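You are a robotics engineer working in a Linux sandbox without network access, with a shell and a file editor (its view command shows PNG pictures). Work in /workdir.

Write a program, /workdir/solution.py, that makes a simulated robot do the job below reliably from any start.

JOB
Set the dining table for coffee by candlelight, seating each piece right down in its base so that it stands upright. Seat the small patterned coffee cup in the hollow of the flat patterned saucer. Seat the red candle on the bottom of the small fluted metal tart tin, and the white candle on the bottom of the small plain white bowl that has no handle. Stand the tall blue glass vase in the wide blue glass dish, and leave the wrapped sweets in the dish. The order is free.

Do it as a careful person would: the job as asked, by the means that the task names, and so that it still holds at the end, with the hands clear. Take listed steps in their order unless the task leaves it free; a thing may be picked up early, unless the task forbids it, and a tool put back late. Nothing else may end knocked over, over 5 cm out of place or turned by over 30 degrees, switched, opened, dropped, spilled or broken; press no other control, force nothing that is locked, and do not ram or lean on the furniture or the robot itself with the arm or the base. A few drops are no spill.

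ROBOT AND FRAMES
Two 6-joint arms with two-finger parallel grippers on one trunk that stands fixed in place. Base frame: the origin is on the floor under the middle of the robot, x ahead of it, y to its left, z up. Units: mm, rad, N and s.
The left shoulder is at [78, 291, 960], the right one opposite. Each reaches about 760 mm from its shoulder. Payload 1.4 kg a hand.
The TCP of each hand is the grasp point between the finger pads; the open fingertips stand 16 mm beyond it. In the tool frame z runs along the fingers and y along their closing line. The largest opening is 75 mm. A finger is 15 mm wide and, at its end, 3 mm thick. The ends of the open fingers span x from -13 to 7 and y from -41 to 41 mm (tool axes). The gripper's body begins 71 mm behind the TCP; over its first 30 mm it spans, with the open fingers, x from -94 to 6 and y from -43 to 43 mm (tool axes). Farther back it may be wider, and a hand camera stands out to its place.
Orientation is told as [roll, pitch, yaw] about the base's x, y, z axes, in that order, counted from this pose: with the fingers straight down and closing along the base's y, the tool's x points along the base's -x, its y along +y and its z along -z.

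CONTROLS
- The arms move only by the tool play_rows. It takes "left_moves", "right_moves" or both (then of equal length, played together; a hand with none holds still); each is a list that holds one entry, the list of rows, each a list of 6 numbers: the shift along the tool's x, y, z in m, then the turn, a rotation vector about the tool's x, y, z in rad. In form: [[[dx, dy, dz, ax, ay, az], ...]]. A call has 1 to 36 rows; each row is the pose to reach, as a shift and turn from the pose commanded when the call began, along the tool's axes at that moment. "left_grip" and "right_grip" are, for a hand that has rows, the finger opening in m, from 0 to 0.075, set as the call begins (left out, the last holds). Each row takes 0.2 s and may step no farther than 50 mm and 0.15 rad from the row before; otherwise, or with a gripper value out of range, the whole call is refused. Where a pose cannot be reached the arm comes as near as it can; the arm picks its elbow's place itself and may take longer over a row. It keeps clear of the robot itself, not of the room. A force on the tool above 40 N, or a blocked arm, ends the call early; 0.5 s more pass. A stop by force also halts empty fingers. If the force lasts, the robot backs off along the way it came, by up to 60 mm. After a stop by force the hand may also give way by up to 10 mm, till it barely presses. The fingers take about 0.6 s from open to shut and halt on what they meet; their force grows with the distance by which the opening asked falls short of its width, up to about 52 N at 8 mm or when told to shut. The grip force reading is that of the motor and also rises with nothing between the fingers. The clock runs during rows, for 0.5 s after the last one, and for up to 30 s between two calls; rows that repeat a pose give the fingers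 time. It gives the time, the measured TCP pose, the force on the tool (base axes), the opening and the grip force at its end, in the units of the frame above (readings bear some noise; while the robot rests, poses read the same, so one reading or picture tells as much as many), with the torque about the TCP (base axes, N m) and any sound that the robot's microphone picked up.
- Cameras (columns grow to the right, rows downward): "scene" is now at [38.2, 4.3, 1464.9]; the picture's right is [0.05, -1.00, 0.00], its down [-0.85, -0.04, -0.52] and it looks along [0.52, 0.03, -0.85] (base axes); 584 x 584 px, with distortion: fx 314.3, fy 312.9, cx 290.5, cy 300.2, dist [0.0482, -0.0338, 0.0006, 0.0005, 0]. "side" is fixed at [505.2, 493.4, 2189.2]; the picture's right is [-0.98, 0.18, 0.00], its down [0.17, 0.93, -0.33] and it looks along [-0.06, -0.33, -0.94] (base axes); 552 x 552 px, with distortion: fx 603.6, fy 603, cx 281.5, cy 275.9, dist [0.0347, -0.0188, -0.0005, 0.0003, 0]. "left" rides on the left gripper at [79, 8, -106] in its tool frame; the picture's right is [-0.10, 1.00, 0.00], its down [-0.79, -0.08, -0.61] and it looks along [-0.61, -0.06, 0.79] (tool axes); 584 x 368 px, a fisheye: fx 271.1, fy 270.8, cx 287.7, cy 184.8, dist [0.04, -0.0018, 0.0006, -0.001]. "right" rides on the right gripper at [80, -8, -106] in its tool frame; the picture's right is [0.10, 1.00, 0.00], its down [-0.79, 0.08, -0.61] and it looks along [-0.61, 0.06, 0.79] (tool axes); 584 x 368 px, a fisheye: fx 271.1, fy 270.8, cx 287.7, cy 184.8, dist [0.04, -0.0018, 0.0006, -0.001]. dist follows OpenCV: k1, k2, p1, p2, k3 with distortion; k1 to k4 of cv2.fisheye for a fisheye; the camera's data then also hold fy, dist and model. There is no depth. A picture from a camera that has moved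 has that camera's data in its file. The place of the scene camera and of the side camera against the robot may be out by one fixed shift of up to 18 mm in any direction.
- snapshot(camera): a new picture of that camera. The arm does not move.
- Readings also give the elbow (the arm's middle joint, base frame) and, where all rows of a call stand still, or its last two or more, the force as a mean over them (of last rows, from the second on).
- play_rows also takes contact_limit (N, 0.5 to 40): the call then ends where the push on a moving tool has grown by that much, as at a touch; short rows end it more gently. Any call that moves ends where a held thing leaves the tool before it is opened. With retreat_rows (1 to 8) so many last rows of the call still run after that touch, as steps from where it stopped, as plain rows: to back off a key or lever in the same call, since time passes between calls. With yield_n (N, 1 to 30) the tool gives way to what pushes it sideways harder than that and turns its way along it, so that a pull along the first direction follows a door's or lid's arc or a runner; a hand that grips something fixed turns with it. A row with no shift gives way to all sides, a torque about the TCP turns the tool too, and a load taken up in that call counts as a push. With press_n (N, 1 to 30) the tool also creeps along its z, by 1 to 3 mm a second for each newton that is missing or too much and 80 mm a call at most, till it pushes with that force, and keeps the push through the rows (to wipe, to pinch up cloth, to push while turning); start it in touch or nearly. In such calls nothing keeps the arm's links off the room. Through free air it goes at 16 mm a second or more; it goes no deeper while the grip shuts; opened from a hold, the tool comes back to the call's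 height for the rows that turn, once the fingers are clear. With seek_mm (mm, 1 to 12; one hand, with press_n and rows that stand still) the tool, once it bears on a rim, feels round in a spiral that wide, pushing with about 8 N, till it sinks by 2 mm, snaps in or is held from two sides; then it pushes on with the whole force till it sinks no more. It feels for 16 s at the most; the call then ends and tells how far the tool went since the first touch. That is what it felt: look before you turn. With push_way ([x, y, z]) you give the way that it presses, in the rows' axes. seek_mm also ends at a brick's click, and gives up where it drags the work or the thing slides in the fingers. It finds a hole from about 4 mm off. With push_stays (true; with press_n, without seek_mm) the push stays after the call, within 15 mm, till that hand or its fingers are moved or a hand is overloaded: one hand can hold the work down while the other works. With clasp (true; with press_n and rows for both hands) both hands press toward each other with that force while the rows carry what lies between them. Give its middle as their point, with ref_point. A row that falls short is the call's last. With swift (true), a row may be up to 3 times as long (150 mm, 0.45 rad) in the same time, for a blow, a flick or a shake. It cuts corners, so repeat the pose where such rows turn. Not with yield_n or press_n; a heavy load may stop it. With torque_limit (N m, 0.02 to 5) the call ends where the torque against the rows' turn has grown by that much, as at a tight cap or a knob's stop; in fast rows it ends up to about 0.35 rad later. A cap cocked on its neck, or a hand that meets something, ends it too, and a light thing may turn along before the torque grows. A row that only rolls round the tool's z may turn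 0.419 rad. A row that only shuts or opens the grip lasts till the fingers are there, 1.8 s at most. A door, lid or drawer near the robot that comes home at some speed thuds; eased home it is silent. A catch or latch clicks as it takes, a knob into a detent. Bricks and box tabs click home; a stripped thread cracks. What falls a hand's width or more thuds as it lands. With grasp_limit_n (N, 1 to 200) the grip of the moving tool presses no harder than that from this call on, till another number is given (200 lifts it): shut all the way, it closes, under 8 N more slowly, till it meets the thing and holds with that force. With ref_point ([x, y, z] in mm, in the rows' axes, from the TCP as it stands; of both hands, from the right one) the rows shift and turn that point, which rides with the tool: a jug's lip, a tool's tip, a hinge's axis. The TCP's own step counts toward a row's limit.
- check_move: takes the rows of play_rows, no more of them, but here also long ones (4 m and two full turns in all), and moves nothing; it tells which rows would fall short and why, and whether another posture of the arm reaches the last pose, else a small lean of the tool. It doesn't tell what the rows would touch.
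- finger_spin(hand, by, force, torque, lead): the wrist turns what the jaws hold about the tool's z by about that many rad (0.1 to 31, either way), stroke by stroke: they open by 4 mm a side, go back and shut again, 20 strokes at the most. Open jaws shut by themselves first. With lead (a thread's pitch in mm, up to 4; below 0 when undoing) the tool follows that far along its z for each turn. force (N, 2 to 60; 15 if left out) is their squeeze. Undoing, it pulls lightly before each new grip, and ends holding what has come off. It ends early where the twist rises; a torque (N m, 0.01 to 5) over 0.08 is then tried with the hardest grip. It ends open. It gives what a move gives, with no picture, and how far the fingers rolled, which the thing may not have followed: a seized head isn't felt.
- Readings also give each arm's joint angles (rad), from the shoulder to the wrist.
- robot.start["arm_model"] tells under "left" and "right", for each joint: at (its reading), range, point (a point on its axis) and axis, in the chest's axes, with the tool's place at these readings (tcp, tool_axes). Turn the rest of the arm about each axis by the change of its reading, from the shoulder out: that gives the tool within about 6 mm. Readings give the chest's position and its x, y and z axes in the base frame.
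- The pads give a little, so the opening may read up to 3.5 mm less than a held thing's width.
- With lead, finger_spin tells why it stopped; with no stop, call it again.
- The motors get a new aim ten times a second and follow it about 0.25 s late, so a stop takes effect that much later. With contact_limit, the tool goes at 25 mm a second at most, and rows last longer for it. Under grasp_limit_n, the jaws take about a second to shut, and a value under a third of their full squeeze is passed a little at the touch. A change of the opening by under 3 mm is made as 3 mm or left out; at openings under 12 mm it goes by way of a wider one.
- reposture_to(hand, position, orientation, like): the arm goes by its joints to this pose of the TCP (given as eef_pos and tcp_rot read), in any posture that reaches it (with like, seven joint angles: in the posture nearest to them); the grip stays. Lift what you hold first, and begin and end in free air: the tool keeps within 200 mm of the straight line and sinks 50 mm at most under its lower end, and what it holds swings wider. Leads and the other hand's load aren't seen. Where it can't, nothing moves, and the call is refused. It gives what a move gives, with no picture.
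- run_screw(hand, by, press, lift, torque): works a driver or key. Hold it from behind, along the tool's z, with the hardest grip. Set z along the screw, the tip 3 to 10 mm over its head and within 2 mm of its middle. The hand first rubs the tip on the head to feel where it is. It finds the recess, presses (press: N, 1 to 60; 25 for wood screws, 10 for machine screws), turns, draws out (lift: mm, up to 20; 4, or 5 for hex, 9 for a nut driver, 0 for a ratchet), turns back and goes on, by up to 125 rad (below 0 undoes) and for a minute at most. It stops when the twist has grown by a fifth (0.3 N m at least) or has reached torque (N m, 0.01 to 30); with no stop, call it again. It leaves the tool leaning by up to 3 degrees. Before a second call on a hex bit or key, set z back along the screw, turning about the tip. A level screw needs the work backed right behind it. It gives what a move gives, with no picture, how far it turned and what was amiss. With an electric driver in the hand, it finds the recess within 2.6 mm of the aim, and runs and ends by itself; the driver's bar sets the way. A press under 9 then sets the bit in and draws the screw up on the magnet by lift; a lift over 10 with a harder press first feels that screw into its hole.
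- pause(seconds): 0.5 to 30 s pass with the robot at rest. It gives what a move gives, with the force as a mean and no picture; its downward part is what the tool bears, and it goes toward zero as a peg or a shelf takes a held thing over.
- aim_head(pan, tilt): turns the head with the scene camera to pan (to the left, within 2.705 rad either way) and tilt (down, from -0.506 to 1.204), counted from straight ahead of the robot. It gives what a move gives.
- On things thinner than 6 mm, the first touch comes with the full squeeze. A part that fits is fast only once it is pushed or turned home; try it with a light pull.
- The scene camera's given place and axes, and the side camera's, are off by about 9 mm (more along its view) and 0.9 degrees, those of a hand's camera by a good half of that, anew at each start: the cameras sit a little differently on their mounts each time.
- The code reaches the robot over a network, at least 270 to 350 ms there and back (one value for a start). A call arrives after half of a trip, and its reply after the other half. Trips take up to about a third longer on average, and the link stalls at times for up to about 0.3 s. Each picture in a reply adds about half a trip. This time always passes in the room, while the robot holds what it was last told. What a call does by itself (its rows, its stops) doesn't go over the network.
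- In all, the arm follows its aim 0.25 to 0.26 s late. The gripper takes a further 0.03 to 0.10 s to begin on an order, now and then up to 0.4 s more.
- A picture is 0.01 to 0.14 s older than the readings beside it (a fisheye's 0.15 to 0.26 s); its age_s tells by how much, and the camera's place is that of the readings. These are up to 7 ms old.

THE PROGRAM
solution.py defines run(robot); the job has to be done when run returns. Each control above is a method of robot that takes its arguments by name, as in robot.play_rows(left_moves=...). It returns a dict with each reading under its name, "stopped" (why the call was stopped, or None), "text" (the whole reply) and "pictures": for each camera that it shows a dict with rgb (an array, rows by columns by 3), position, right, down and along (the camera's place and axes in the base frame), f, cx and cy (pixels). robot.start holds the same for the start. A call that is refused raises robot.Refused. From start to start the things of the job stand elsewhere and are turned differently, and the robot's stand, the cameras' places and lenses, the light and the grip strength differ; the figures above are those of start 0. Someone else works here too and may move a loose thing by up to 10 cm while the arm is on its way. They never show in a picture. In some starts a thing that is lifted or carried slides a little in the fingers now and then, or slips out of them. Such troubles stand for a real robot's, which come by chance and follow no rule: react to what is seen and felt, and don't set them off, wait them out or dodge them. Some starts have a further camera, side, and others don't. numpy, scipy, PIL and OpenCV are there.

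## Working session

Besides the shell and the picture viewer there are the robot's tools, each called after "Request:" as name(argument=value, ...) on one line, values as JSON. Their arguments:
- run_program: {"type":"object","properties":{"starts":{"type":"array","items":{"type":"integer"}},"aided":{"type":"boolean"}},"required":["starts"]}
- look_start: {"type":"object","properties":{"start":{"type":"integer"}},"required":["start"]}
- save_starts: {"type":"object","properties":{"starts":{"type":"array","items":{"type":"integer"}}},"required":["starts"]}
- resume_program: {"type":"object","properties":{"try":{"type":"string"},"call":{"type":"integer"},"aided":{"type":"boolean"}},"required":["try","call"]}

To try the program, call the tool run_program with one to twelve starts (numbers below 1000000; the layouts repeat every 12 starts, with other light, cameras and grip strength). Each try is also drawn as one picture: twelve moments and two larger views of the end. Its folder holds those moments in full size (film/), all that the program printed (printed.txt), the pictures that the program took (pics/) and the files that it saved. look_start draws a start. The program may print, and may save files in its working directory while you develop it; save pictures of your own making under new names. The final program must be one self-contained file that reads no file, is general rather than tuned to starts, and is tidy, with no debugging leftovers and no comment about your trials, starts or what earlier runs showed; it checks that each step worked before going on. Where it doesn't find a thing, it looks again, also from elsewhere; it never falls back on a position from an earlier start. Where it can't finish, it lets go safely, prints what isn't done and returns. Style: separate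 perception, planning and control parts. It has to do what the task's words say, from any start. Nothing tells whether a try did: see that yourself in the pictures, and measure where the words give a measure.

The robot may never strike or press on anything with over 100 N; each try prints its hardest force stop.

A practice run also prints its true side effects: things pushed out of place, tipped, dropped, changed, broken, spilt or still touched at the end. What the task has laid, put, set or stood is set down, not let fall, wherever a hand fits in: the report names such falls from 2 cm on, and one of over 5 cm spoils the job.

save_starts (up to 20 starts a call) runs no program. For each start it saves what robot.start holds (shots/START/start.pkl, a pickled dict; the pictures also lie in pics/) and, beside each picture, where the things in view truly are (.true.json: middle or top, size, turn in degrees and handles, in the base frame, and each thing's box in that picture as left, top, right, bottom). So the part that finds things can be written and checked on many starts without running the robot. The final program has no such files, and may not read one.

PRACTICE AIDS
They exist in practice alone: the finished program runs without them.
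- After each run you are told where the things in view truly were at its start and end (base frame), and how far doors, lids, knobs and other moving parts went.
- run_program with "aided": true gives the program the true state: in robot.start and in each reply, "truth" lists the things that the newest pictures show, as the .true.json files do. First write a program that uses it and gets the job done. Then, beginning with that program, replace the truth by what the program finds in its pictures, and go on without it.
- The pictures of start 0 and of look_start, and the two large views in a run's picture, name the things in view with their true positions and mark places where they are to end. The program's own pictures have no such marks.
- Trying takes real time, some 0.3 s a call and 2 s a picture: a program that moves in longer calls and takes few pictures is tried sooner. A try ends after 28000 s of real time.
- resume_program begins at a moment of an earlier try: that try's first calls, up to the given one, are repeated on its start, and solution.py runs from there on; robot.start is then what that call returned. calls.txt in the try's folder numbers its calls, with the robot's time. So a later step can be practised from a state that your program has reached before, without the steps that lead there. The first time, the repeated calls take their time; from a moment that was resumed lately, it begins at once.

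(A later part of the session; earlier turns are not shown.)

```bash
cd /workdir; ls -la . src dev runs; cat src/a_head.py
```

```text
.:
total 40
drwxr-xr-x  9 agent agent 4096 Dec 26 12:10 .
drwxr-xr-x 22 root  root  4096 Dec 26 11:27 ..
drwxr-xr-x  2 agent agent 4096 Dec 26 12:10 dev
drwxr-xr-x  2 agent agent 4096 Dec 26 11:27 pics
drwxr-xr-x  5 agent agent 4096 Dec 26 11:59 runs
drwxr-xr-x 22 agent agent 4096 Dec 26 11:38 shots
-rw-r--r--  1 agent agent 3488 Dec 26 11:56 solution.py
drwxr-xr-x  2 agent agent 4096 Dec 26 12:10 src
drwxr-xr-x  3 agent agent 4096 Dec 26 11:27 start0
drwxr-xr-x  2 agent agent 4096 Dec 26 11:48 view

dev:
total 184
drwxr-xr-x 2 agent agent  4096 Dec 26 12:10 .
drwxr-xr-x 9 agent agent  4096 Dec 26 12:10 ..
-rw-r--r-- 1 agent agent  3334 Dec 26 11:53 ba.py
-rw-r--r-- 1 agent agent  2374 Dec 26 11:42 base_explore.py
-rw-r--r-- 1 agent agent 83359 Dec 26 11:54 cams.pkl
-rw-r--r-- 1 agent agent  3942 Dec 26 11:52 fing.py
-rw-r--r-- 1 agent agent  1674 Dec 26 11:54 jm.py
-rw-r--r-- 1 agent agent  1456 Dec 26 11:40 kin.py
-rw-r--r-- 1 agent agent   750 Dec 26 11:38 lay.py
-rw-r--r-- 1 agent agent  1562 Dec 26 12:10 lib.py
-rw-r--r-- 1 agent agent   693 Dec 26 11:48 mont.py
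-rw-r--r-- 1 agent agent  3493 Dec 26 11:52 mounts.pkl
-rw-r--r-- 1 agent agent   973 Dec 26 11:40 reach.py
-rw-r--r-- 1 agent agent 32263 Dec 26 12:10 sol.py
-rw-r--r-- 1 agent agent  1001 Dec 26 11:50 t1.py
-rw-r--r-- 1 agent agent   775 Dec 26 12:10 t2.py
-rw-r--r-- 1 agent agent  8900 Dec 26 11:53 vis0.py

runs:
total 20
drwxr-xr-x 5 agent agent 4096 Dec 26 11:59 .
drwxr-xr-x 9 agent agent 4096 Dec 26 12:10 ..
drwxr-xr-x 4 agent agent 4096 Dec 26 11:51 002_start0
drwxr-xr-x 4 agent agent 4096 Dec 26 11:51 002_start4
drwxr-xr-x 4 agent agent 4096 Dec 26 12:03 003_start3

src:
total 44
drwxr-xr-x 2 agent agent  4096 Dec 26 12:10 .
drwxr-xr-x 9 agent agent  4096 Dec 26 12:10 ..
-rw-r--r-- 1 agent agent  7578 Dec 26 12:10 a_head.py
-rw-r--r-- 1 agent agent 24685 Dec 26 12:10 b_vision.py
"""Set the table for coffee: cup on saucer, candles in tin and bowl, vase in dish.

Perception   fits the outlines of the known things to the pictures, and from all these
             sightings works out both where the things are and how far the arms and the
             cameras lie from where they are read.
Planning     picks a hand, a slant of the tool and routes that are in reach and clear.
Control      plays joint paths as rows and makes up for the friction of the joints.
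Job          carries each piece to its base, checks every step, and tries again if need be.

Lengths are in mm and angles in rad, in the base frame unless said otherwise.
"""
from dataclasses import dataclass, field
from functools import cached_property, lru_cache

import cv2
import numpy as np
from scipy import ndimage
from scipy.spatial.transform import Rotation

TABLE = 816.0
UP = np.array([0.0, 0.0, 1.0])
FINGERS_DOWN = np.diag([-1.0, 1.0, -1.0])
SIDES = {"left": 1, "right": -1}
WIDE_OPEN = 75.0


class Trouble(Exception):
    """A step did not work out; the job takes stock and tries again."""


# ======================================================================================
# Geometry
# ======================================================================================

def turn(vector):
    return Rotation.from_rotvec(vector).as_matrix()


def turn_of(matrix):
    return Rotation.from_matrix(matrix).as_rotvec()


def unit(v):
    return v / (np.linalg.norm(v, axis=-1, keepdims=True) + 1e-12)


def skew(v):
    return np.array([[0, -v[2], v[1]], [v[2], 0, -v[0]], [-v[1], v[0], 0]])


def orthonormal(matrix):
    u, _, v = np.linalg.svd(np.array(matrix, float))
    return u @ v


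def angle_between(a, b):
    return float(np.arctan2(np.linalg.norm(np.cross(a, b)), np.dot(a, b)))


def turn_onto(a, b):
    """The least rotation that takes the direction a to b."""
    return turn(unit(np.cross(a, b)) * angle_between(a, b))


def heading(angle):
    return np.stack([np.cos(angle), np.sin(angle), np.zeros_like(angle)], -1)


def azimuth(v):
    return float(np.arctan2(v[1], v[0]))


def gap(a, b):
    """Distance between two places as seen from above."""
    return float(np.hypot(a[0] - b[0], a[1] - b[1]))


def tool_frame(yaw, slant):
    """Tool axes with a level closing line; the fingers slant from straight down toward yaw."""
    return turn([0, 0, yaw]) @ turn([0, -slant, 0]) @ FINGERS_DOWN


class Chain:
    """Kinematics of one arm; the methods take any number of postures at once."""

    def __init__(self, model, chest, chest_axes):
        self.joints = [i for i, axis in enumerate(model["axis"]) if np.any(axis)]
        axes = orthonormal(chest_axes)
        self.rest = np.array(model["at"])[self.joints]
        self.limits = np.array(model["range"])[self.joints]
        self.points = np.array(model["point"])[self.joints] @ axes + chest
        self.axes = unit(np.array(model["axis"])[self.joints] @ axes)
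        self.tcp = np.array(model["tcp"]) @ axes + chest
        self.frame = orthonormal((np.array(model["tool_axes"]) @ axes).T)
        self.pivot = self.points[0]
        self._cross = [skew(axis) for axis in self.axes]

    def forward(self, q):
        """TCP, tool axes, and a point and the direction of each joint's axis."""
        q = np.asarray(q, float)
        frame = np.broadcast_to(np.eye(3), q.shape[:-1] + (3, 3))
        shift = np.zeros(q.shape[:-1] + (3,))
        points, axes = [], []
        for i, cross in enumerate(self._cross):
            point = frame @ self.points[i] + shift
            points.append(point)
            axes.append(frame @ self.axes[i])
            angle = (q[..., i] - self.rest[i])[..., None, None]
            frame = frame @ (np.eye(3) + np.sin(angle) * cross + (1 - np.cos(angle)) * cross @ cross)
            shift = point - frame @ self.points[i]
        return frame @ self.tcp + shift, frame @ self.frame, np.stack(points, -2), np.stack(axes, -2)

    def inverse(self, tcp, frame, seed=None):
        """Joint angles for tool poses, elbow up, and whether each pose was met."""
        tcp, frame = np.asarray(tcp, float), np.asarray(frame, float)
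        if seed is None:
            way = tcp - self.pivot
            q = np.broadcast_to([0, 0.7, 1.3, 0.6, np.pi / 2, 0], tcp.shape[:-1] + (6,)).copy()
            q[..., 0] = np.arctan2(way[..., 1], way[..., 0]) * self.axes[0, 2]
        else:
            q = np.broadcast_to(seed, tcp.shape[:-1] + (6,)).copy()
        lever = 200.0
        for _ in range(30):
            at, now, points, axes = self.forward(q)
            twist = turn_of((frame @ np.swapaxes(now, -1, -2)).reshape(-1, 3, 3)).reshape(at.shape)
            error = np.concatenate([tcp - at, lever * twist], -1)
            miss = np.linalg.norm(error, axis=-1)
            if np.all(miss < 0.02):
                break
            rates = np.concatenate([np.cross(axes, at[..., None, :] - points), lever * axes], -1)
            normal = rates @ np.swapaxes(rates, -1, -2) + 20 * np.eye(6)
            step = np.linalg.solve(normal, rates @ error[..., None])[..., 0]
            step *= np.minimum(1, 0.4 / (np.abs(step).max(-1, keepdims=True) + 1e-9))
            q = np.clip(q + step, self.limits[:, 0], self.limits[:, 1])
        return q, miss < 0.3


# ======================================================================================
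# The things of the job
# ======================================================================================

@dataclass(frozen=True)
class Shape:
    """A round thing, given as (height, radius) pairs from its foot."""
    profile: tuple              # the outside
    lip: tuple                  # the edge that shows where the rim is seen against the thing itself
    line: tuple = None          # a thin dark ring painted on top
    seat: float = None          # of a base: the height of its inner bottom

    @property
    def height(self):
        return self.profile[-1][0]

    @property
    def radius(self):
        return max(r for _, r in self.profile)


CANDLE = Shape(((0, 19.6), (44.2, 19.8)), lip=(44.8, 18.9))
SHAPES = {
    "red candle": CANDLE,
    "white candle": CANDLE,
    "cup": Shape(((0, 17.8), (6, 21.8), (14, 25.6), (30, 27.1), (54.3, 27.6)), lip=(54.6, 26.6)),
    "vase": Shape(((0, 34.4), (18, 54.4), (45, 62.6), (70, 59.9), (100, 43.3), (128, 22), (160, 20.2),
                   (195, 23.3), (215, 31.2), (229, 39.3)), lip=(229, 39.5)),
    "tin": Shape(((0, 24), (26, 39)), lip=(26.5, 39.2), seat=4),
    "bowl": Shape(((0, 19.1), (9.2, 30.1), (19.6, 37.5), (35.7, 43.3)), lip=(35.6, 43.2), seat=9),
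    "saucer": Shape(((0, 27.5), (13.8, 51.7)), lip=(14, 51.8), line=(14.4, 48.7), seat=6),
    "dish": Shape(((0, 79), (56.5, 177.4)), lip=(57.6, 176.5), seat=6),
}
BASE_OF = {"vase": "dish", "red candle": "tin", "white candle": "bowl", "cup": "saucer"}
CUP_HANDLE = ((43, 29), (41, 38), (39, 47), (31, 45), (23, 43), (21, 35), (19, 28))     # (height, radius)


@dataclass
class Pose:
    """Where a thing's foot is and which way its axis points."""
    foot: np.ndarray
    axis: np.ndarray = field(default_factory=UP.copy)

    @property
    def frame(self):
        return turn_onto(UP, self.axis)

    @property
    def lean(self):
        return angle_between(self.axis, UP)

    def at(self, height):
        return self.foot + height * self.axis

    def carried(self, origin, frame):
        return Pose(origin + frame @ self.foot, frame @ self.axis)

    def within(self, origin, frame):
        return Pose((self.foot - origin) @ frame, self.axis @ frame)
```

```bash
cd /workdir; cat src/b_vision.py
```

```text
# ======================================================================================
# Perception: outlines in one picture
# ======================================================================================

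DIRECTIONS = 12                 # edge directions told apart in a search
FINGER_EDGE = np.array([        # outline of a finger in tool axes, y counted from its pad
    [-46.5, 1.9, -31.8], [-17.6, 0.1, 1.0], [-4.7, 0, 15.6], [5.9, 0, 15.5], [6.7, 2.5, 15.2],
    [6.5, 7.4, -11.7], [6.8, 12.6, -24.8], [6.9, 22.3, -48.6], [10.3, 20.8, -56.1]])


class Picture:
    """An image with its lens, the best known pose of its camera, and what hides parts of it."""

    def __init__(self, data):
        self.image = cv2.GaussianBlur(data["rgb"].astype(np.float32), (0, 0), 0.7)
        self.size = np.array(self.image.shape[1::-1])
        self.eye = np.array(data["position"], float)
        self.frame = orthonormal(np.array([data["right"], data["down"], data["along"]]).T)
        self.focal = np.array([data["f"], data.get("fy", data["f"])])
        self.centre = np.array([data["cx"], data["cy"]])
        self.dist = np.array(data.get("dist", np.zeros(5)), float)
        self.fisheye = data.get("model") == "fisheye"
        self.blocked = np.zeros(self.image.shape[:2], np.uint8)
        if self.fisheye:
            rows, columns = np.indices(self.blocked.shape)
            self.blocked[np.hypot(columns - self.centre[0], rows - self.centre[1]) > 1.05 * self.focal[0]] = 1

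    def project(self, points):
        x, y, z = np.moveaxis((points - self.eye) @ self.frame, -1, 0)
        k = self.dist
        if self.fisheye:
            r = np.hypot(x, y) + 1e-9
            t = np.arctan2(r, z)
            t2 = np.minimum(t * t, 4)
            scale = t * (1 + t2 * (k[0] + t2 * (k[1] + t2 * (k[2] + t2 * k[3])))) / r
            return np.stack([x * scale, y * scale], -1) * self.focal + self.centre
        z = np.maximum(z, 1.0)
        x, y = x / z, y / z
        r2 = np.minimum(x * x + y * y, 2.2)
        scale = 1 + r2 * (k[0] + r2 * (k[1] + r2 * k[4]))
        return np.stack([x * scale + 2 * k[2] * x * y + k[3] * (r2 + 2 * x * x),
                         y * scale + 2 * k[3] * x * y + k[2] * (r2 + 2 * y * y)], -1) * self.focal + self.centre

    def project_with_rates(self, points):
        pixels = self.project(points + np.vstack([np.zeros(3), 0.01 * np.eye(3)])[:, None])
        return pixels[0], np.moveaxis(pixels[1:] - pixels[0], 0, -1) / 0.01

    def ray(self, pixel):
        lens = np.array([[self.focal[0], 0, self.centre[0]], [0, self.focal[1], self.centre[1]], [0, 0, 1]])
        undistort = cv2.fisheye.undistortPoints if self.fisheye else cv2.undistortPoints
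        x, y = undistort(np.array(pixel, float).reshape(1, 1, 2), lens, self.dist)[0, 0]
        return self.frame @ unit(np.array([x, y, 1]))

    def mm_per_pixel(self, point):
        return np.linalg.norm(point - self.eye) / self.focal[0]

    def sample(self, pixels):
        grid = np.atleast_2d(pixels[..., 0]).astype(np.float32), np.atleast_2d(pixels[..., 1]).astype(np.float32)
        colours = cv2.remap(self.image, *grid, cv2.INTER_LINEAR, borderMode=cv2.BORDER_REPLICATE)
        return colours.reshape(pixels.shape[:-1] + (3,))

    def shows(self, pixels):
        inside = np.all((pixels > 4) & (pixels < self.size - 5), -1)
        index = np.clip(np.round(pixels), 0, self.size - 1).astype(int)
        return inside & (self.blocked[index[..., 1], index[..., 0]] == 0)

    def block(self, points, margin):
        """Leave out the part of the image that the hull of these points covers."""
        pixels = np.round(np.clip(self.project(np.asarray(points, float)), -3000, 3000)).astype(np.int32)
        hull = cv2.convexHull(pixels)
        cv2.fillConvexPoly(self.blocked, hull, 1)
        cv2.polylines(self.blocked, [hull], True, 1, 2 * margin + 1)

    @cached_property
    def cloth(self):
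        """Colour of the tablecloth."""
        x, y = np.meshgrid(np.arange(400, 1100, 15.0), np.arange(-650, 650, 15.0))
        pixels = self.project(np.stack([x, y, np.full_like(x, TABLE)], -1).reshape(-1, 3))
        colours = self.sample(pixels)[self.shows(pixels)]
        colours = colours[(colours.min(1) > 0.7 * colours.max(1)) & (colours.min(1) > 70) & (colours.max(1) < 250)]
        return np.median(colours, 0) if len(colours) > 20 else np.full(3, 180.0)

    @cached_property
    def _gradients(self):
        smooth = cv2.GaussianBlur(self.image, (0, 0), 0.6)
        gx, gy = cv2.Sobel(smooth, -1, 1, 0) / 8, cv2.Sobel(smooth, -1, 0, 1) / 8
        return (gx * gx).sum(2), (gx * gy).sum(2), (gy * gy).sum(2)

    @cached_property
    def grain(self):
        """Size of the gradients that the image noise makes."""
        xx, _, yy = self._gradients
        return float(np.sqrt(np.percentile((xx + yy)[(self.blocked == 0) & (self.image.max(2) < 245)], 30)))

    @cached_property
    def edges(self):
        """For each direction, how surely each pixel lies on an edge with that normal (0 to 1)."""
        xx, xy, yy = self._gradients
        power = xx + yy + 1e-6
        strength = power / (power + (2.5 + 1.5 * self.grain) ** 2)
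        maps = []
        for angle in np.arange(DIRECTIONS) * np.pi / DIRECTIONS:
            c, s = np.cos(angle), np.sin(angle)
            agreement = (xx * c * c + 2 * xy * c * s + yy * s * s) / power
            maps.append(cv2.GaussianBlur((strength * agreement ** 4).astype(np.float32), (0, 0), 1.0))
        return np.array(maps) * (self.blocked == 0)


def hidden_by(shape, points, eye, margin):
    """Which points the shape hides from the eye, all in the shape's own frame."""
    z, r = np.array(shape.profile).T
    ways = eye - points
    lengths = np.linalg.norm(ways, axis=1, keepdims=True)
    ways = ways / lengths
    span = np.hypot(r.max(), z[-1] / 2) + abs(margin)
    nearest = ((UP * z[-1] / 2 - points) * ways).sum(1, keepdims=True)
    probes = points[:, None] + ways[:, None] * np.clip(nearest + np.linspace(-span, span, 40), 0, lengths)[..., None]

    def inside(p):
        return ((p[..., 2] > -margin) & (p[..., 2] < z[-1] + margin)
                & (np.hypot(p[..., 0], p[..., 1]) < np.interp(p[..., 2], z, r) + margin))

    hidden = inside(probes).any(1)
    if shape.seat is not None and margin > 0:
        exits = points + ways * ((z[-1] - points[:, 2]) / np.maximum(ways[:, 2], 1e-3))[:, None]
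        hidden &= ~(inside(points) & (np.hypot(exits[:, 0], exits[:, 1]) < r[-1] - 2 * margin))
    return hidden


def contour(shape, eye, step):
    """Points, tangents and a painted-line flag along the edges that show from the eye (own frame)."""
    z, r = np.array(shape.profile).T
    facing = azimuth(eye)
    slopes = np.diff(r) / np.diff(z)
    grazing = np.arccos(np.clip((r[:-1] + slopes * (eye[2] - z[:-1])) / max(np.hypot(*eye[:2]), 1e-6), -1, 1))
    bounds = np.r_[np.pi * (eye[2] < 0), grazing, np.pi * (eye[2] > z[-1])]

    def arc(height, radius, start, end, painted=0):
        count = int(round(abs(end - start) * radius / step))
        off = start + (end - start) * (np.arange(count) + 0.5) / max(count, 1)
        angles = facing + np.r_[off, -off]
        return np.c_[radius * heading(angles) + height * UP, heading(angles + np.pi / 2), np.full(2 * count, painted)]

    def flank(i, angle):
        start, end = r[i] * heading(angle) + z[i] * UP, r[i + 1] * heading(angle) + z[i + 1] * UP
        count = max(1, int(round(np.linalg.norm(end - start) / step)))
        share = (np.arange(count)[:, None] + 0.5) / count
        return np.c_[start + share * (end - start), np.tile(unit(end - start), (count, 1)), np.zeros(count)]

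    convex = np.r_[True, np.diff(slopes) < 0, True]
    parts = [arc(z[i], r[i], bounds[i], bounds[i + 1]) for i in np.flatnonzero(convex)]
    parts += [flank(i, facing + sign * a) for i, a in enumerate(grazing) if 0 < a < np.pi for sign in (1, -1)]
    rows = np.vstack(parts)
    rows = rows[~hidden_by(shape, rows[:, :3], eye, -0.6)]
    if eye[2] > z[-1]:
        rows = np.vstack([rows, arc(*shape.lip, 0, grazing[-1])])
        if shape.line:
            rows = np.vstack([rows, arc(*shape.line, 0, np.pi, 1)])
    return rows[:, :3], rows[:, 3:6], rows[:, 6] > 0


def unhidden(picture, points, others):
    seen = np.ones(len(points), bool)
    for name, pose in others.items():
        frame = pose.frame
        seen &= ~hidden_by(SHAPES[name], (points - pose.foot) @ frame, (picture.eye - pose.foot) @ frame, 2.0)
    return seen


class Outline:
    """The edge points of a thing at a pose that are in view, and how they move with it."""

    def __init__(self, picture, name, pose, others):
        shape, frame = SHAPES[name], pose.frame
        step = max(2.5 * picture.mm_per_pixel(pose.at(shape.height / 2)), shape.radius / 25)
        local, tangents, painted = contour(shape, (picture.eye - pose.foot) @ frame, step)
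        points = local @ frame.T + pose.foot
        pixels, rates = picture.project_with_rates(points)
        seen = picture.shows(pixels)
        seen[seen] = unhidden(picture, points[seen], others)
        along = unit(np.einsum("nij,nj->ni", rates, tangents @ frame.T))
        self.whole = pixels
        self.share = seen.mean() if len(seen) else 0.0
        self.points, self.pixels, self.painted = points[seen], pixels[seen], painted[seen]
        self.normals = np.c_[-along[:, 1], along[:, 0]][seen]
        self.rates = np.einsum("ni,nij->nj", self.normals, rates[seen])
        self.radial = (unit(local * [1, 1, 0]) @ frame.T)[seen]

    def __len__(self):
        return len(self.points)

    def match_map(self, picture, reach):
        """The mean edge evidence along the outline for each shift of up to reach pixels."""
        bins = np.round(np.arctan2(self.normals[:, 1], self.normals[:, 0]) / np.pi * DIRECTIONS).astype(int)
        total = np.zeros((2 * reach + 1, 2 * reach + 1), np.float32)
        for k, (x, y) in zip(bins % DIRECTIONS, np.round(self.pixels).astype(int)):
            left, top = max(x - reach, 0), max(y - reach, 0)
            patch = picture.edges[k, top:y + reach + 1, left:x + reach + 1]
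            left, top = left - x + reach, top - y + reach
            total[top:top + patch.shape[0], left:left + patch.shape[1]] += patch
        return total / max(len(self), 1)


def cross_sections(picture, pixels, normals, offsets):
    """Colours across edge points, at the given offsets along their normals."""
    along = np.c_[normals[:, 1], -normals[:, 0]]
    line = pixels[:, None] + normals[:, None] * offsets[:, None]
    return sum(picture.sample(line + k * along[:, None]) for k in (-1, 0, 1)) / 3


def best_peaks(response, offsets, reach):
    """For each row the offset and the height of its strongest peak, near ones preferred."""
    peak = np.zeros(response.shape, bool)
    peak[:, 1:-1] = (response[:, 1:-1] >= response[:, 2:]) & (response[:, 1:-1] >= response[:, :-2])
    merit = peak * np.sqrt(response) * np.exp(-0.5 * (offsets / (0.8 * reach)) ** 2)
    rows, i = np.arange(len(response)), np.clip(merit.argmax(1), 1, len(offsets) - 2)
    before, top, after = response[rows, i - 1], response[rows, i], response[rows, i + 1]
    between = np.clip(0.5 * (before - after) / np.minimum(before - 2 * top + after, -1e-6), -0.5, 0.5)
    return offsets[i] + between * (offsets[1] - offsets[0]), top * peak[rows, i]


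def nearest_edges(picture, outline, reach):
    """How far along its normal each outline point finds an edge, and how much that edge counts."""
    offsets = np.arange(-reach - 2, reach + 2.01, 0.5)
    colours = cross_sections(picture, outline.pixels, outline.normals, offsets)
    step = np.linalg.norm(colours[:, 5:-3] - colours[:, 3:-5], axis=2)
    red = colours[..., 0]
    trough = np.maximum((red[:, 8:] + red[:, :-8]) / 2 - red[:, 4:-4], 0)
    shift, strength = best_peaks(np.where(outline.painted[:, None], trough, step), offsets[4:-4], reach)
    return shift, np.minimum(strength / (10 + 3 * picture.grain), 1) ** 2


@dataclass
class Fit:
    """A thing fitted to a picture: normal equations are for a shift of its middle and a turn about it."""
    pose: Pose
    score: float
    share: float
    normal: np.ndarray
    pull: np.ndarray


def fit_outline(picture, name, guess, others, spread, start=None, reaches=(5, 4, 3, 2.5, 2.5)):
    """Fit a thing's pose near a guess whose 6 x 6 covariance is spread; None if too little shows."""
    middle = SHAPES[name].height / 2
    pose, swell = start or guess, 0.0
    prior = np.zeros((7, 7))
    prior[:6, :6] = np.linalg.inv(spread)
    swell_prior = 1 / (0.3 + 0.2 * picture.mm_per_pixel(guess.foot)) ** 2
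    for reach in reaches:
        outline = Outline(picture, name, pose, others)
        if len(outline) < 12:
            return None
        widening = (outline.rates * outline.radial).sum(1)
        shift, weight = nearest_edges(picture, outline, reach)
        miss = shift - swell * widening
        agreement = weight / (1 + (miss / (reach / 2.5)) ** 2)
        trust = agreement * min(1.0, 40 / len(outline))
        rates = np.c_[outline.rates, np.cross(outline.points - pose.at(middle), outline.rates), widening]
        normal, pull = rates.T @ (rates * trust[:, None]), rates.T @ (trust * shift)
        normal[6, 6] += swell_prior
        off = np.r_[pose.at(middle) - guess.at(middle), np.cross(guess.axis, pose.axis), 0]
        step = np.linalg.solve(normal + prior, pull - prior @ off)
        axis = turn(step[3:6]) @ pose.axis
        pose, swell = Pose(pose.at(middle) + step[:3] - middle * axis, axis), step[6]
    coupling = normal[:6, 6] / normal[6, 6]
    normal, pull = normal[:6, :6] - np.outer(coupling, normal[6, :6]), pull[:6] - coupling * pull[6]
    outline = Outline(picture, name, pose, others)
    score = float(outline.match_map(picture, 1).max())
    return Fit(pose, score, outline.share, normal, pull - normal @ step[:6])


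def spread_of(across, height, lean):
    return np.diag(np.square([across, across, height, lean, lean, lean]))


def shifted_pose(picture, name, pose, shift):
    """The pose at the same height whose middle shows shifted by so many pixels; None above the horizon."""
    middle = pose.at(SHAPES[name].height / 2)
    way = picture.ray(picture.project(middle) + shift)
    distance = np.linalg.norm(middle - picture.eye)
    level = (middle[2] - picture.eye[2]) / way[2] if abs(way[2]) > 1e-6 else distance
    return Pose(pose.foot + picture.eye + way * np.clip(level, 0.9 * distance, 1.1 * distance) - middle, pose.axis)


def peak_shifts(scores, count):
    """The best few local maxima of a square map, as (score, shift from its middle)."""
    rows, columns = np.nonzero(scores == ndimage.maximum_filter(scores, 5))
    order = np.argsort(-scores[rows, columns])[:count]
    return [(scores[rows[i], columns[i]], np.array([columns[i], rows[i]]) - len(scores) // 2) for i in order]


def track(picture, name, guess, others, spread, reach=12):
    """Fit a thing that should show within reach pixels of where the guess puts it."""
    outline = Outline(picture, name, guess, others)
    if len(outline) < 12 or outline.share < 0.25:
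        return None
    scores = outline.match_map(picture, reach)
    off = np.arange(-reach, reach + 1) / reach
    _, shift = peak_shifts(scores * (1 - 0.1 * (off[:, None] ** 2 + off ** 2)), 1)[0]
    return fit_outline(picture, name, guess, others, spread, shifted_pose(picture, name, guess, shift))


def colour_shares(picture, name, pose, others):
    """The shares of each kind of colour within a thing's outline, and in a band around it."""
    hull = cv2.convexHull(np.round(Outline(picture, name, pose, {}).whole).astype(np.int32))
    inside = np.zeros(picture.blocked.shape, np.uint8)
    cv2.fillConvexPoly(inside, hull, 1)
    band = int(np.clip(8 / picture.mm_per_pixel(pose.foot), 3, 10))
    around = cv2.dilate(inside, np.ones((2 * band + 3,) * 2, np.uint8)) - cv2.dilate(inside, np.ones((3, 3), np.uint8))
    inside = cv2.erode(inside, np.ones((3, 3), np.uint8))
    free = (picture.blocked == 0).astype(np.uint8)
    for other, where in others.items():
        if SHAPES[other].seat is None and gap(where.foot, picture.eye) < gap(pose.foot, picture.eye) + 15:
            cover = np.round(Outline(picture, other, where, {}).whole).astype(np.int32)
            cv2.fillConvexPoly(free, cv2.convexHull(cover), 0)
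    within, beside = (picture.image[(region & free) > 0] / picture.cloth for region in (inside, around))
    if len(within) < 10 or len(beside) < 10:
        return None
    light = np.clip(np.percentile(beside.min(1), 70), 0.6, 1.5)

    def shares(colours):
        red, green, blue = (colours / light).T + 0.02
        top, low = np.max([red, green, blue], 0), np.min([red, green, blue], 0)
        kinds = {"blue": (blue > 1.25 * red) & (blue > 1.25 * green),
                 "red": (red > 1.6 * green) & (red > 1.5 * blue) & (red > 0.35),
                 "cream": (blue < 0.93 * red) & (blue > 0.7 * red) & (green > 0.88 * red) & (red > 0.75),
                 "dark": (top < 0.68) & (low > 0.7 * top),
                 "pale": (top >= 0.68) & (low > 0.8 * top),
                 "painted": (blue > 1.1 * red) | (red > 1.2 * green) | (green > 1.12 * red)}
        return {kind: float(mask.mean()) for kind, mask in kinds.items()}

    return shares(within), shares(beside)


LOOKS = {
    "vase": lambda own, near: own["blue"] > 0.55 and near["blue"] < 0.8,
    "dish": lambda own, near: own["blue"] > 0.45 and near["blue"] < 0.3,
    "red candle": lambda own, near: own["red"] > 0.55 and near["red"] < 0.3,
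    "white candle": lambda own, near: own["cream"] > 0.5 and own["painted"] < 0.1,
    "cup": lambda own, near: own["dark"] > 0.15 and own["blue"] < 0.15 and 0.02 < own["painted"] < 0.45,
    "tin": lambda own, near: own["dark"] > 0.3 and own["painted"] < 0.08 and near["dark"] < 0.6,
    "saucer": lambda own, near: own["pale"] > 0.55 and 0.02 < own["painted"] < 0.4,
    "bowl": lambda own, near: own["pale"] > 0.4 and own["painted"] < 0.2 and own["cream"] < 0.6,
}


def looks_like(picture, name, pose, others):
    shares = colour_shares(picture, name, pose, others)
    return shares is not None and LOOKS[name](*shares)


def overlaps(name, pose, others):
    """Whether a thing at this pose would stand in another, its own piece or base aside."""
    for other, where in others.items():
        if BASE_OF.get(name) != other and BASE_OF.get(other) != name and where.foot[2] < TABLE + 15:
            if gap(pose.foot, where.foot) < 0.75 * (SHAPES[name].radius + SHAPES[other].radius):
                return True
    return False


def search(picture, name, template, others, middle, extent, spread):
    """Fits of a thing that lies like the template within extent of middle; the best come first."""
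    height = SHAPES[name].height / 2
    tile = 0.16 * np.linalg.norm(np.r_[middle[:2], TABLE] - picture.eye)
    leads = []
    for dx in np.arange(-np.ceil(extent[0] / tile), np.ceil(extent[0] / tile) + 1) * tile:
        for dy in np.arange(-np.ceil(extent[1] / tile), np.ceil(extent[1] / tile) + 1) * tile:
            pose = Pose(np.array([middle[0] + dx, middle[1] + dy, template.foot[2]]), template.axis)
            if gap(pose.foot, picture.eye) < 40 + SHAPES[name].radius and picture.eye[2] < TABLE + 300:
                continue
            outline = Outline(picture, name, pose, {})
            if outline.share < 0.3 or len(outline) < 12:
                continue
            reach = int(np.clip(0.6 * tile / picture.mm_per_pixel(pose.at(height)), 8, 45))
            for score, shift in peak_shifts(outline.match_map(picture, reach) * outline.share ** 0.5, 3):
                leads.append((score, shifted_pose(picture, name, pose, shift)))
    tried, fits = [], []
    for _, pose in sorted(leads, key=lambda lead: -lead[0])[:150]:
        if any(gap(pose.foot, foot) < 10 for foot in tried) or overlaps(name, pose, others):
            continue
        tried.append(pose.foot)
        if len(tried) < 60 and looks_like(picture, name, pose, others):
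            fit = fit_outline(picture, name, pose, others, spread)
            if fit and fit.share > 0.45 and looks_like(picture, name, fit.pose, others):
                fits.append(fit)
            if len(fits) == 4:
                break
    return sorted(fits, key=lambda fit: -fit.score)


def handle_evidence(picture, pose, angles):
    """For each direction, how much the picture speaks for the cup's golden handle lying that way."""
    heights, radii = np.array(CUP_HANDLE).T
    local = heading(angles)[:, None] * radii[:, None] + UP * heights[:, None]
    points = (local @ pose.frame.T + pose.foot).reshape(-1, 3)
    pixels = picture.project(points)
    seen = picture.shows(pixels) & unhidden(picture, points, {"cup": pose})
    red, green, blue = (picture.sample(pixels) / picture.cloth).T + 0.02
    golden = np.clip(((red + green) / 2 - blue) / red / 0.3, 0, 1) * (green > 0.6 * red) * (green < 1.05 * red)
    return (seen * (golden - 0.3)).reshape(len(angles), -1).mean(1)


def finger_points(opening):
    """Points along both fingers' outlines, their tangents, and which finger each is on (tool axes)."""
    points, tangents, signs = [], [], []
    for sign in (1, -1):
        corners = (FINGER_EDGE + [0, opening / 2, 0]) * [1, sign, 1]
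        for start, end in zip(corners, corners[1:]):
            count = max(3, int(np.linalg.norm(end - start) / 3))
            points += [start + (end - start) * (i + 0.5) / count for i in range(count)]
            tangents += [end - start] * count
            signs += [sign] * count
    return np.array(points), np.array(tangents), np.array(signs)


def fit_fingers(picture, opening):
    """Correct the pose of a hand camera, given in tool axes, by the dark fingers; tells how well they fit."""
    points, tangents, signs = finger_points(opening)
    eye, frame = picture.eye.copy(), picture.frame.copy()
    prior = np.diag(1 / np.square([6, 6, 6, 0.005, 0.005, 0.005]))
    for reach in (22, 18, 14, 10, 7, 5, 4, 3, 2.5, 2.5):
        pixels, rates = picture.project_with_rates(points)
        along = unit(np.einsum("nij,nj->ni", rates, tangents))
        inward = np.c_[-along[:, 1], along[:, 0]] * signs[:, None]
        offsets = np.arange(-reach - 2, reach + 2.01, 0.5)
        grey = cross_sections(picture, pixels, inward, offsets).mean(2)
        darkening = np.maximum(grey[:, 3:-5] - grey[:, 5:-3], 0) * np.clip((135 - grey[:, 8:]) / 30, 0, 1)
        shift, strength = best_peaks(darkening, offsets[4:-4], reach)
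        weight = np.minimum(strength / 25, 1) ** 2 / (1 + (shift / (reach / 3)) ** 2)
        across = np.einsum("ni,nij->nj", inward, rates)
        rows = -np.c_[across, np.cross(points - picture.eye, across)]
        off = np.r_[picture.eye - eye, turn_of(picture.frame @ frame.T)]
        step = np.linalg.solve(rows.T @ (rows * weight[:, None]) + prior, rows.T @ (weight * shift) - prior @ off)
        picture.eye, picture.frame = picture.eye + step[:3], turn(step[3:]) @ picture.frame
    near_tip = points[:, 2] > -15
    return min(weight[near_tip & (signs == sign)].mean() for sign in (1, -1))


def block_gripper(picture, tcp, frame, opening):
    """Mark what the hand itself covers in the picture of its own camera."""
    for sign in (1, -1):
        finger = (np.vstack([FINGER_EDGE, [[-80, 3, -60], [6, 25, -66], [6, 0, -60]]]) + [0, opening / 2, 0])
        finger = finger * [1, sign, 1]
        picture.block(finger[1:6] @ frame.T + tcp, 3)
        picture.block(finger[[0, 1, 5, 6, 7, 8, 9, 10, 11]] @ frame.T + tcp, 4)
    body = [[x, y, z] for x, z in ((9, -55), (9, -80), (-20, -135), (-90, -55)) for y in np.linspace(-45, 45, 5)]
    picture.block(np.array(body) @ frame.T + tcp, 4)


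def realign(picture, things):
    """Turn a hand camera that may be some degrees off so that the things fall on their edges."""
    frame, reach, best = picture.frame, 44, (-1.0, picture.frame)
    for roll in np.radians(np.arange(-7.5, 7.6, 1.5)):
        picture.frame = frame @ turn([0, 0, roll])
        total = np.zeros((2 * reach + 1, 2 * reach + 1))
        for name, pose in things.items():
            outline = Outline(picture, name, pose, {})
            if len(outline) >= 12:
                scores = outline.match_map(picture, reach)
                scores = 0.7 * ndimage.maximum_filter(scores, 9) + 0.3 * scores
                total += scores ** 2 * min(len(outline), 80) ** 0.5
        score, (dx, dy) = peak_shifts(total, 1)[0]
        if score > best[0]:
            best = score, picture.frame @ turn([dy / picture.focal[1], -dx / picture.focal[0], 0])
    picture.frame = best[1]
```

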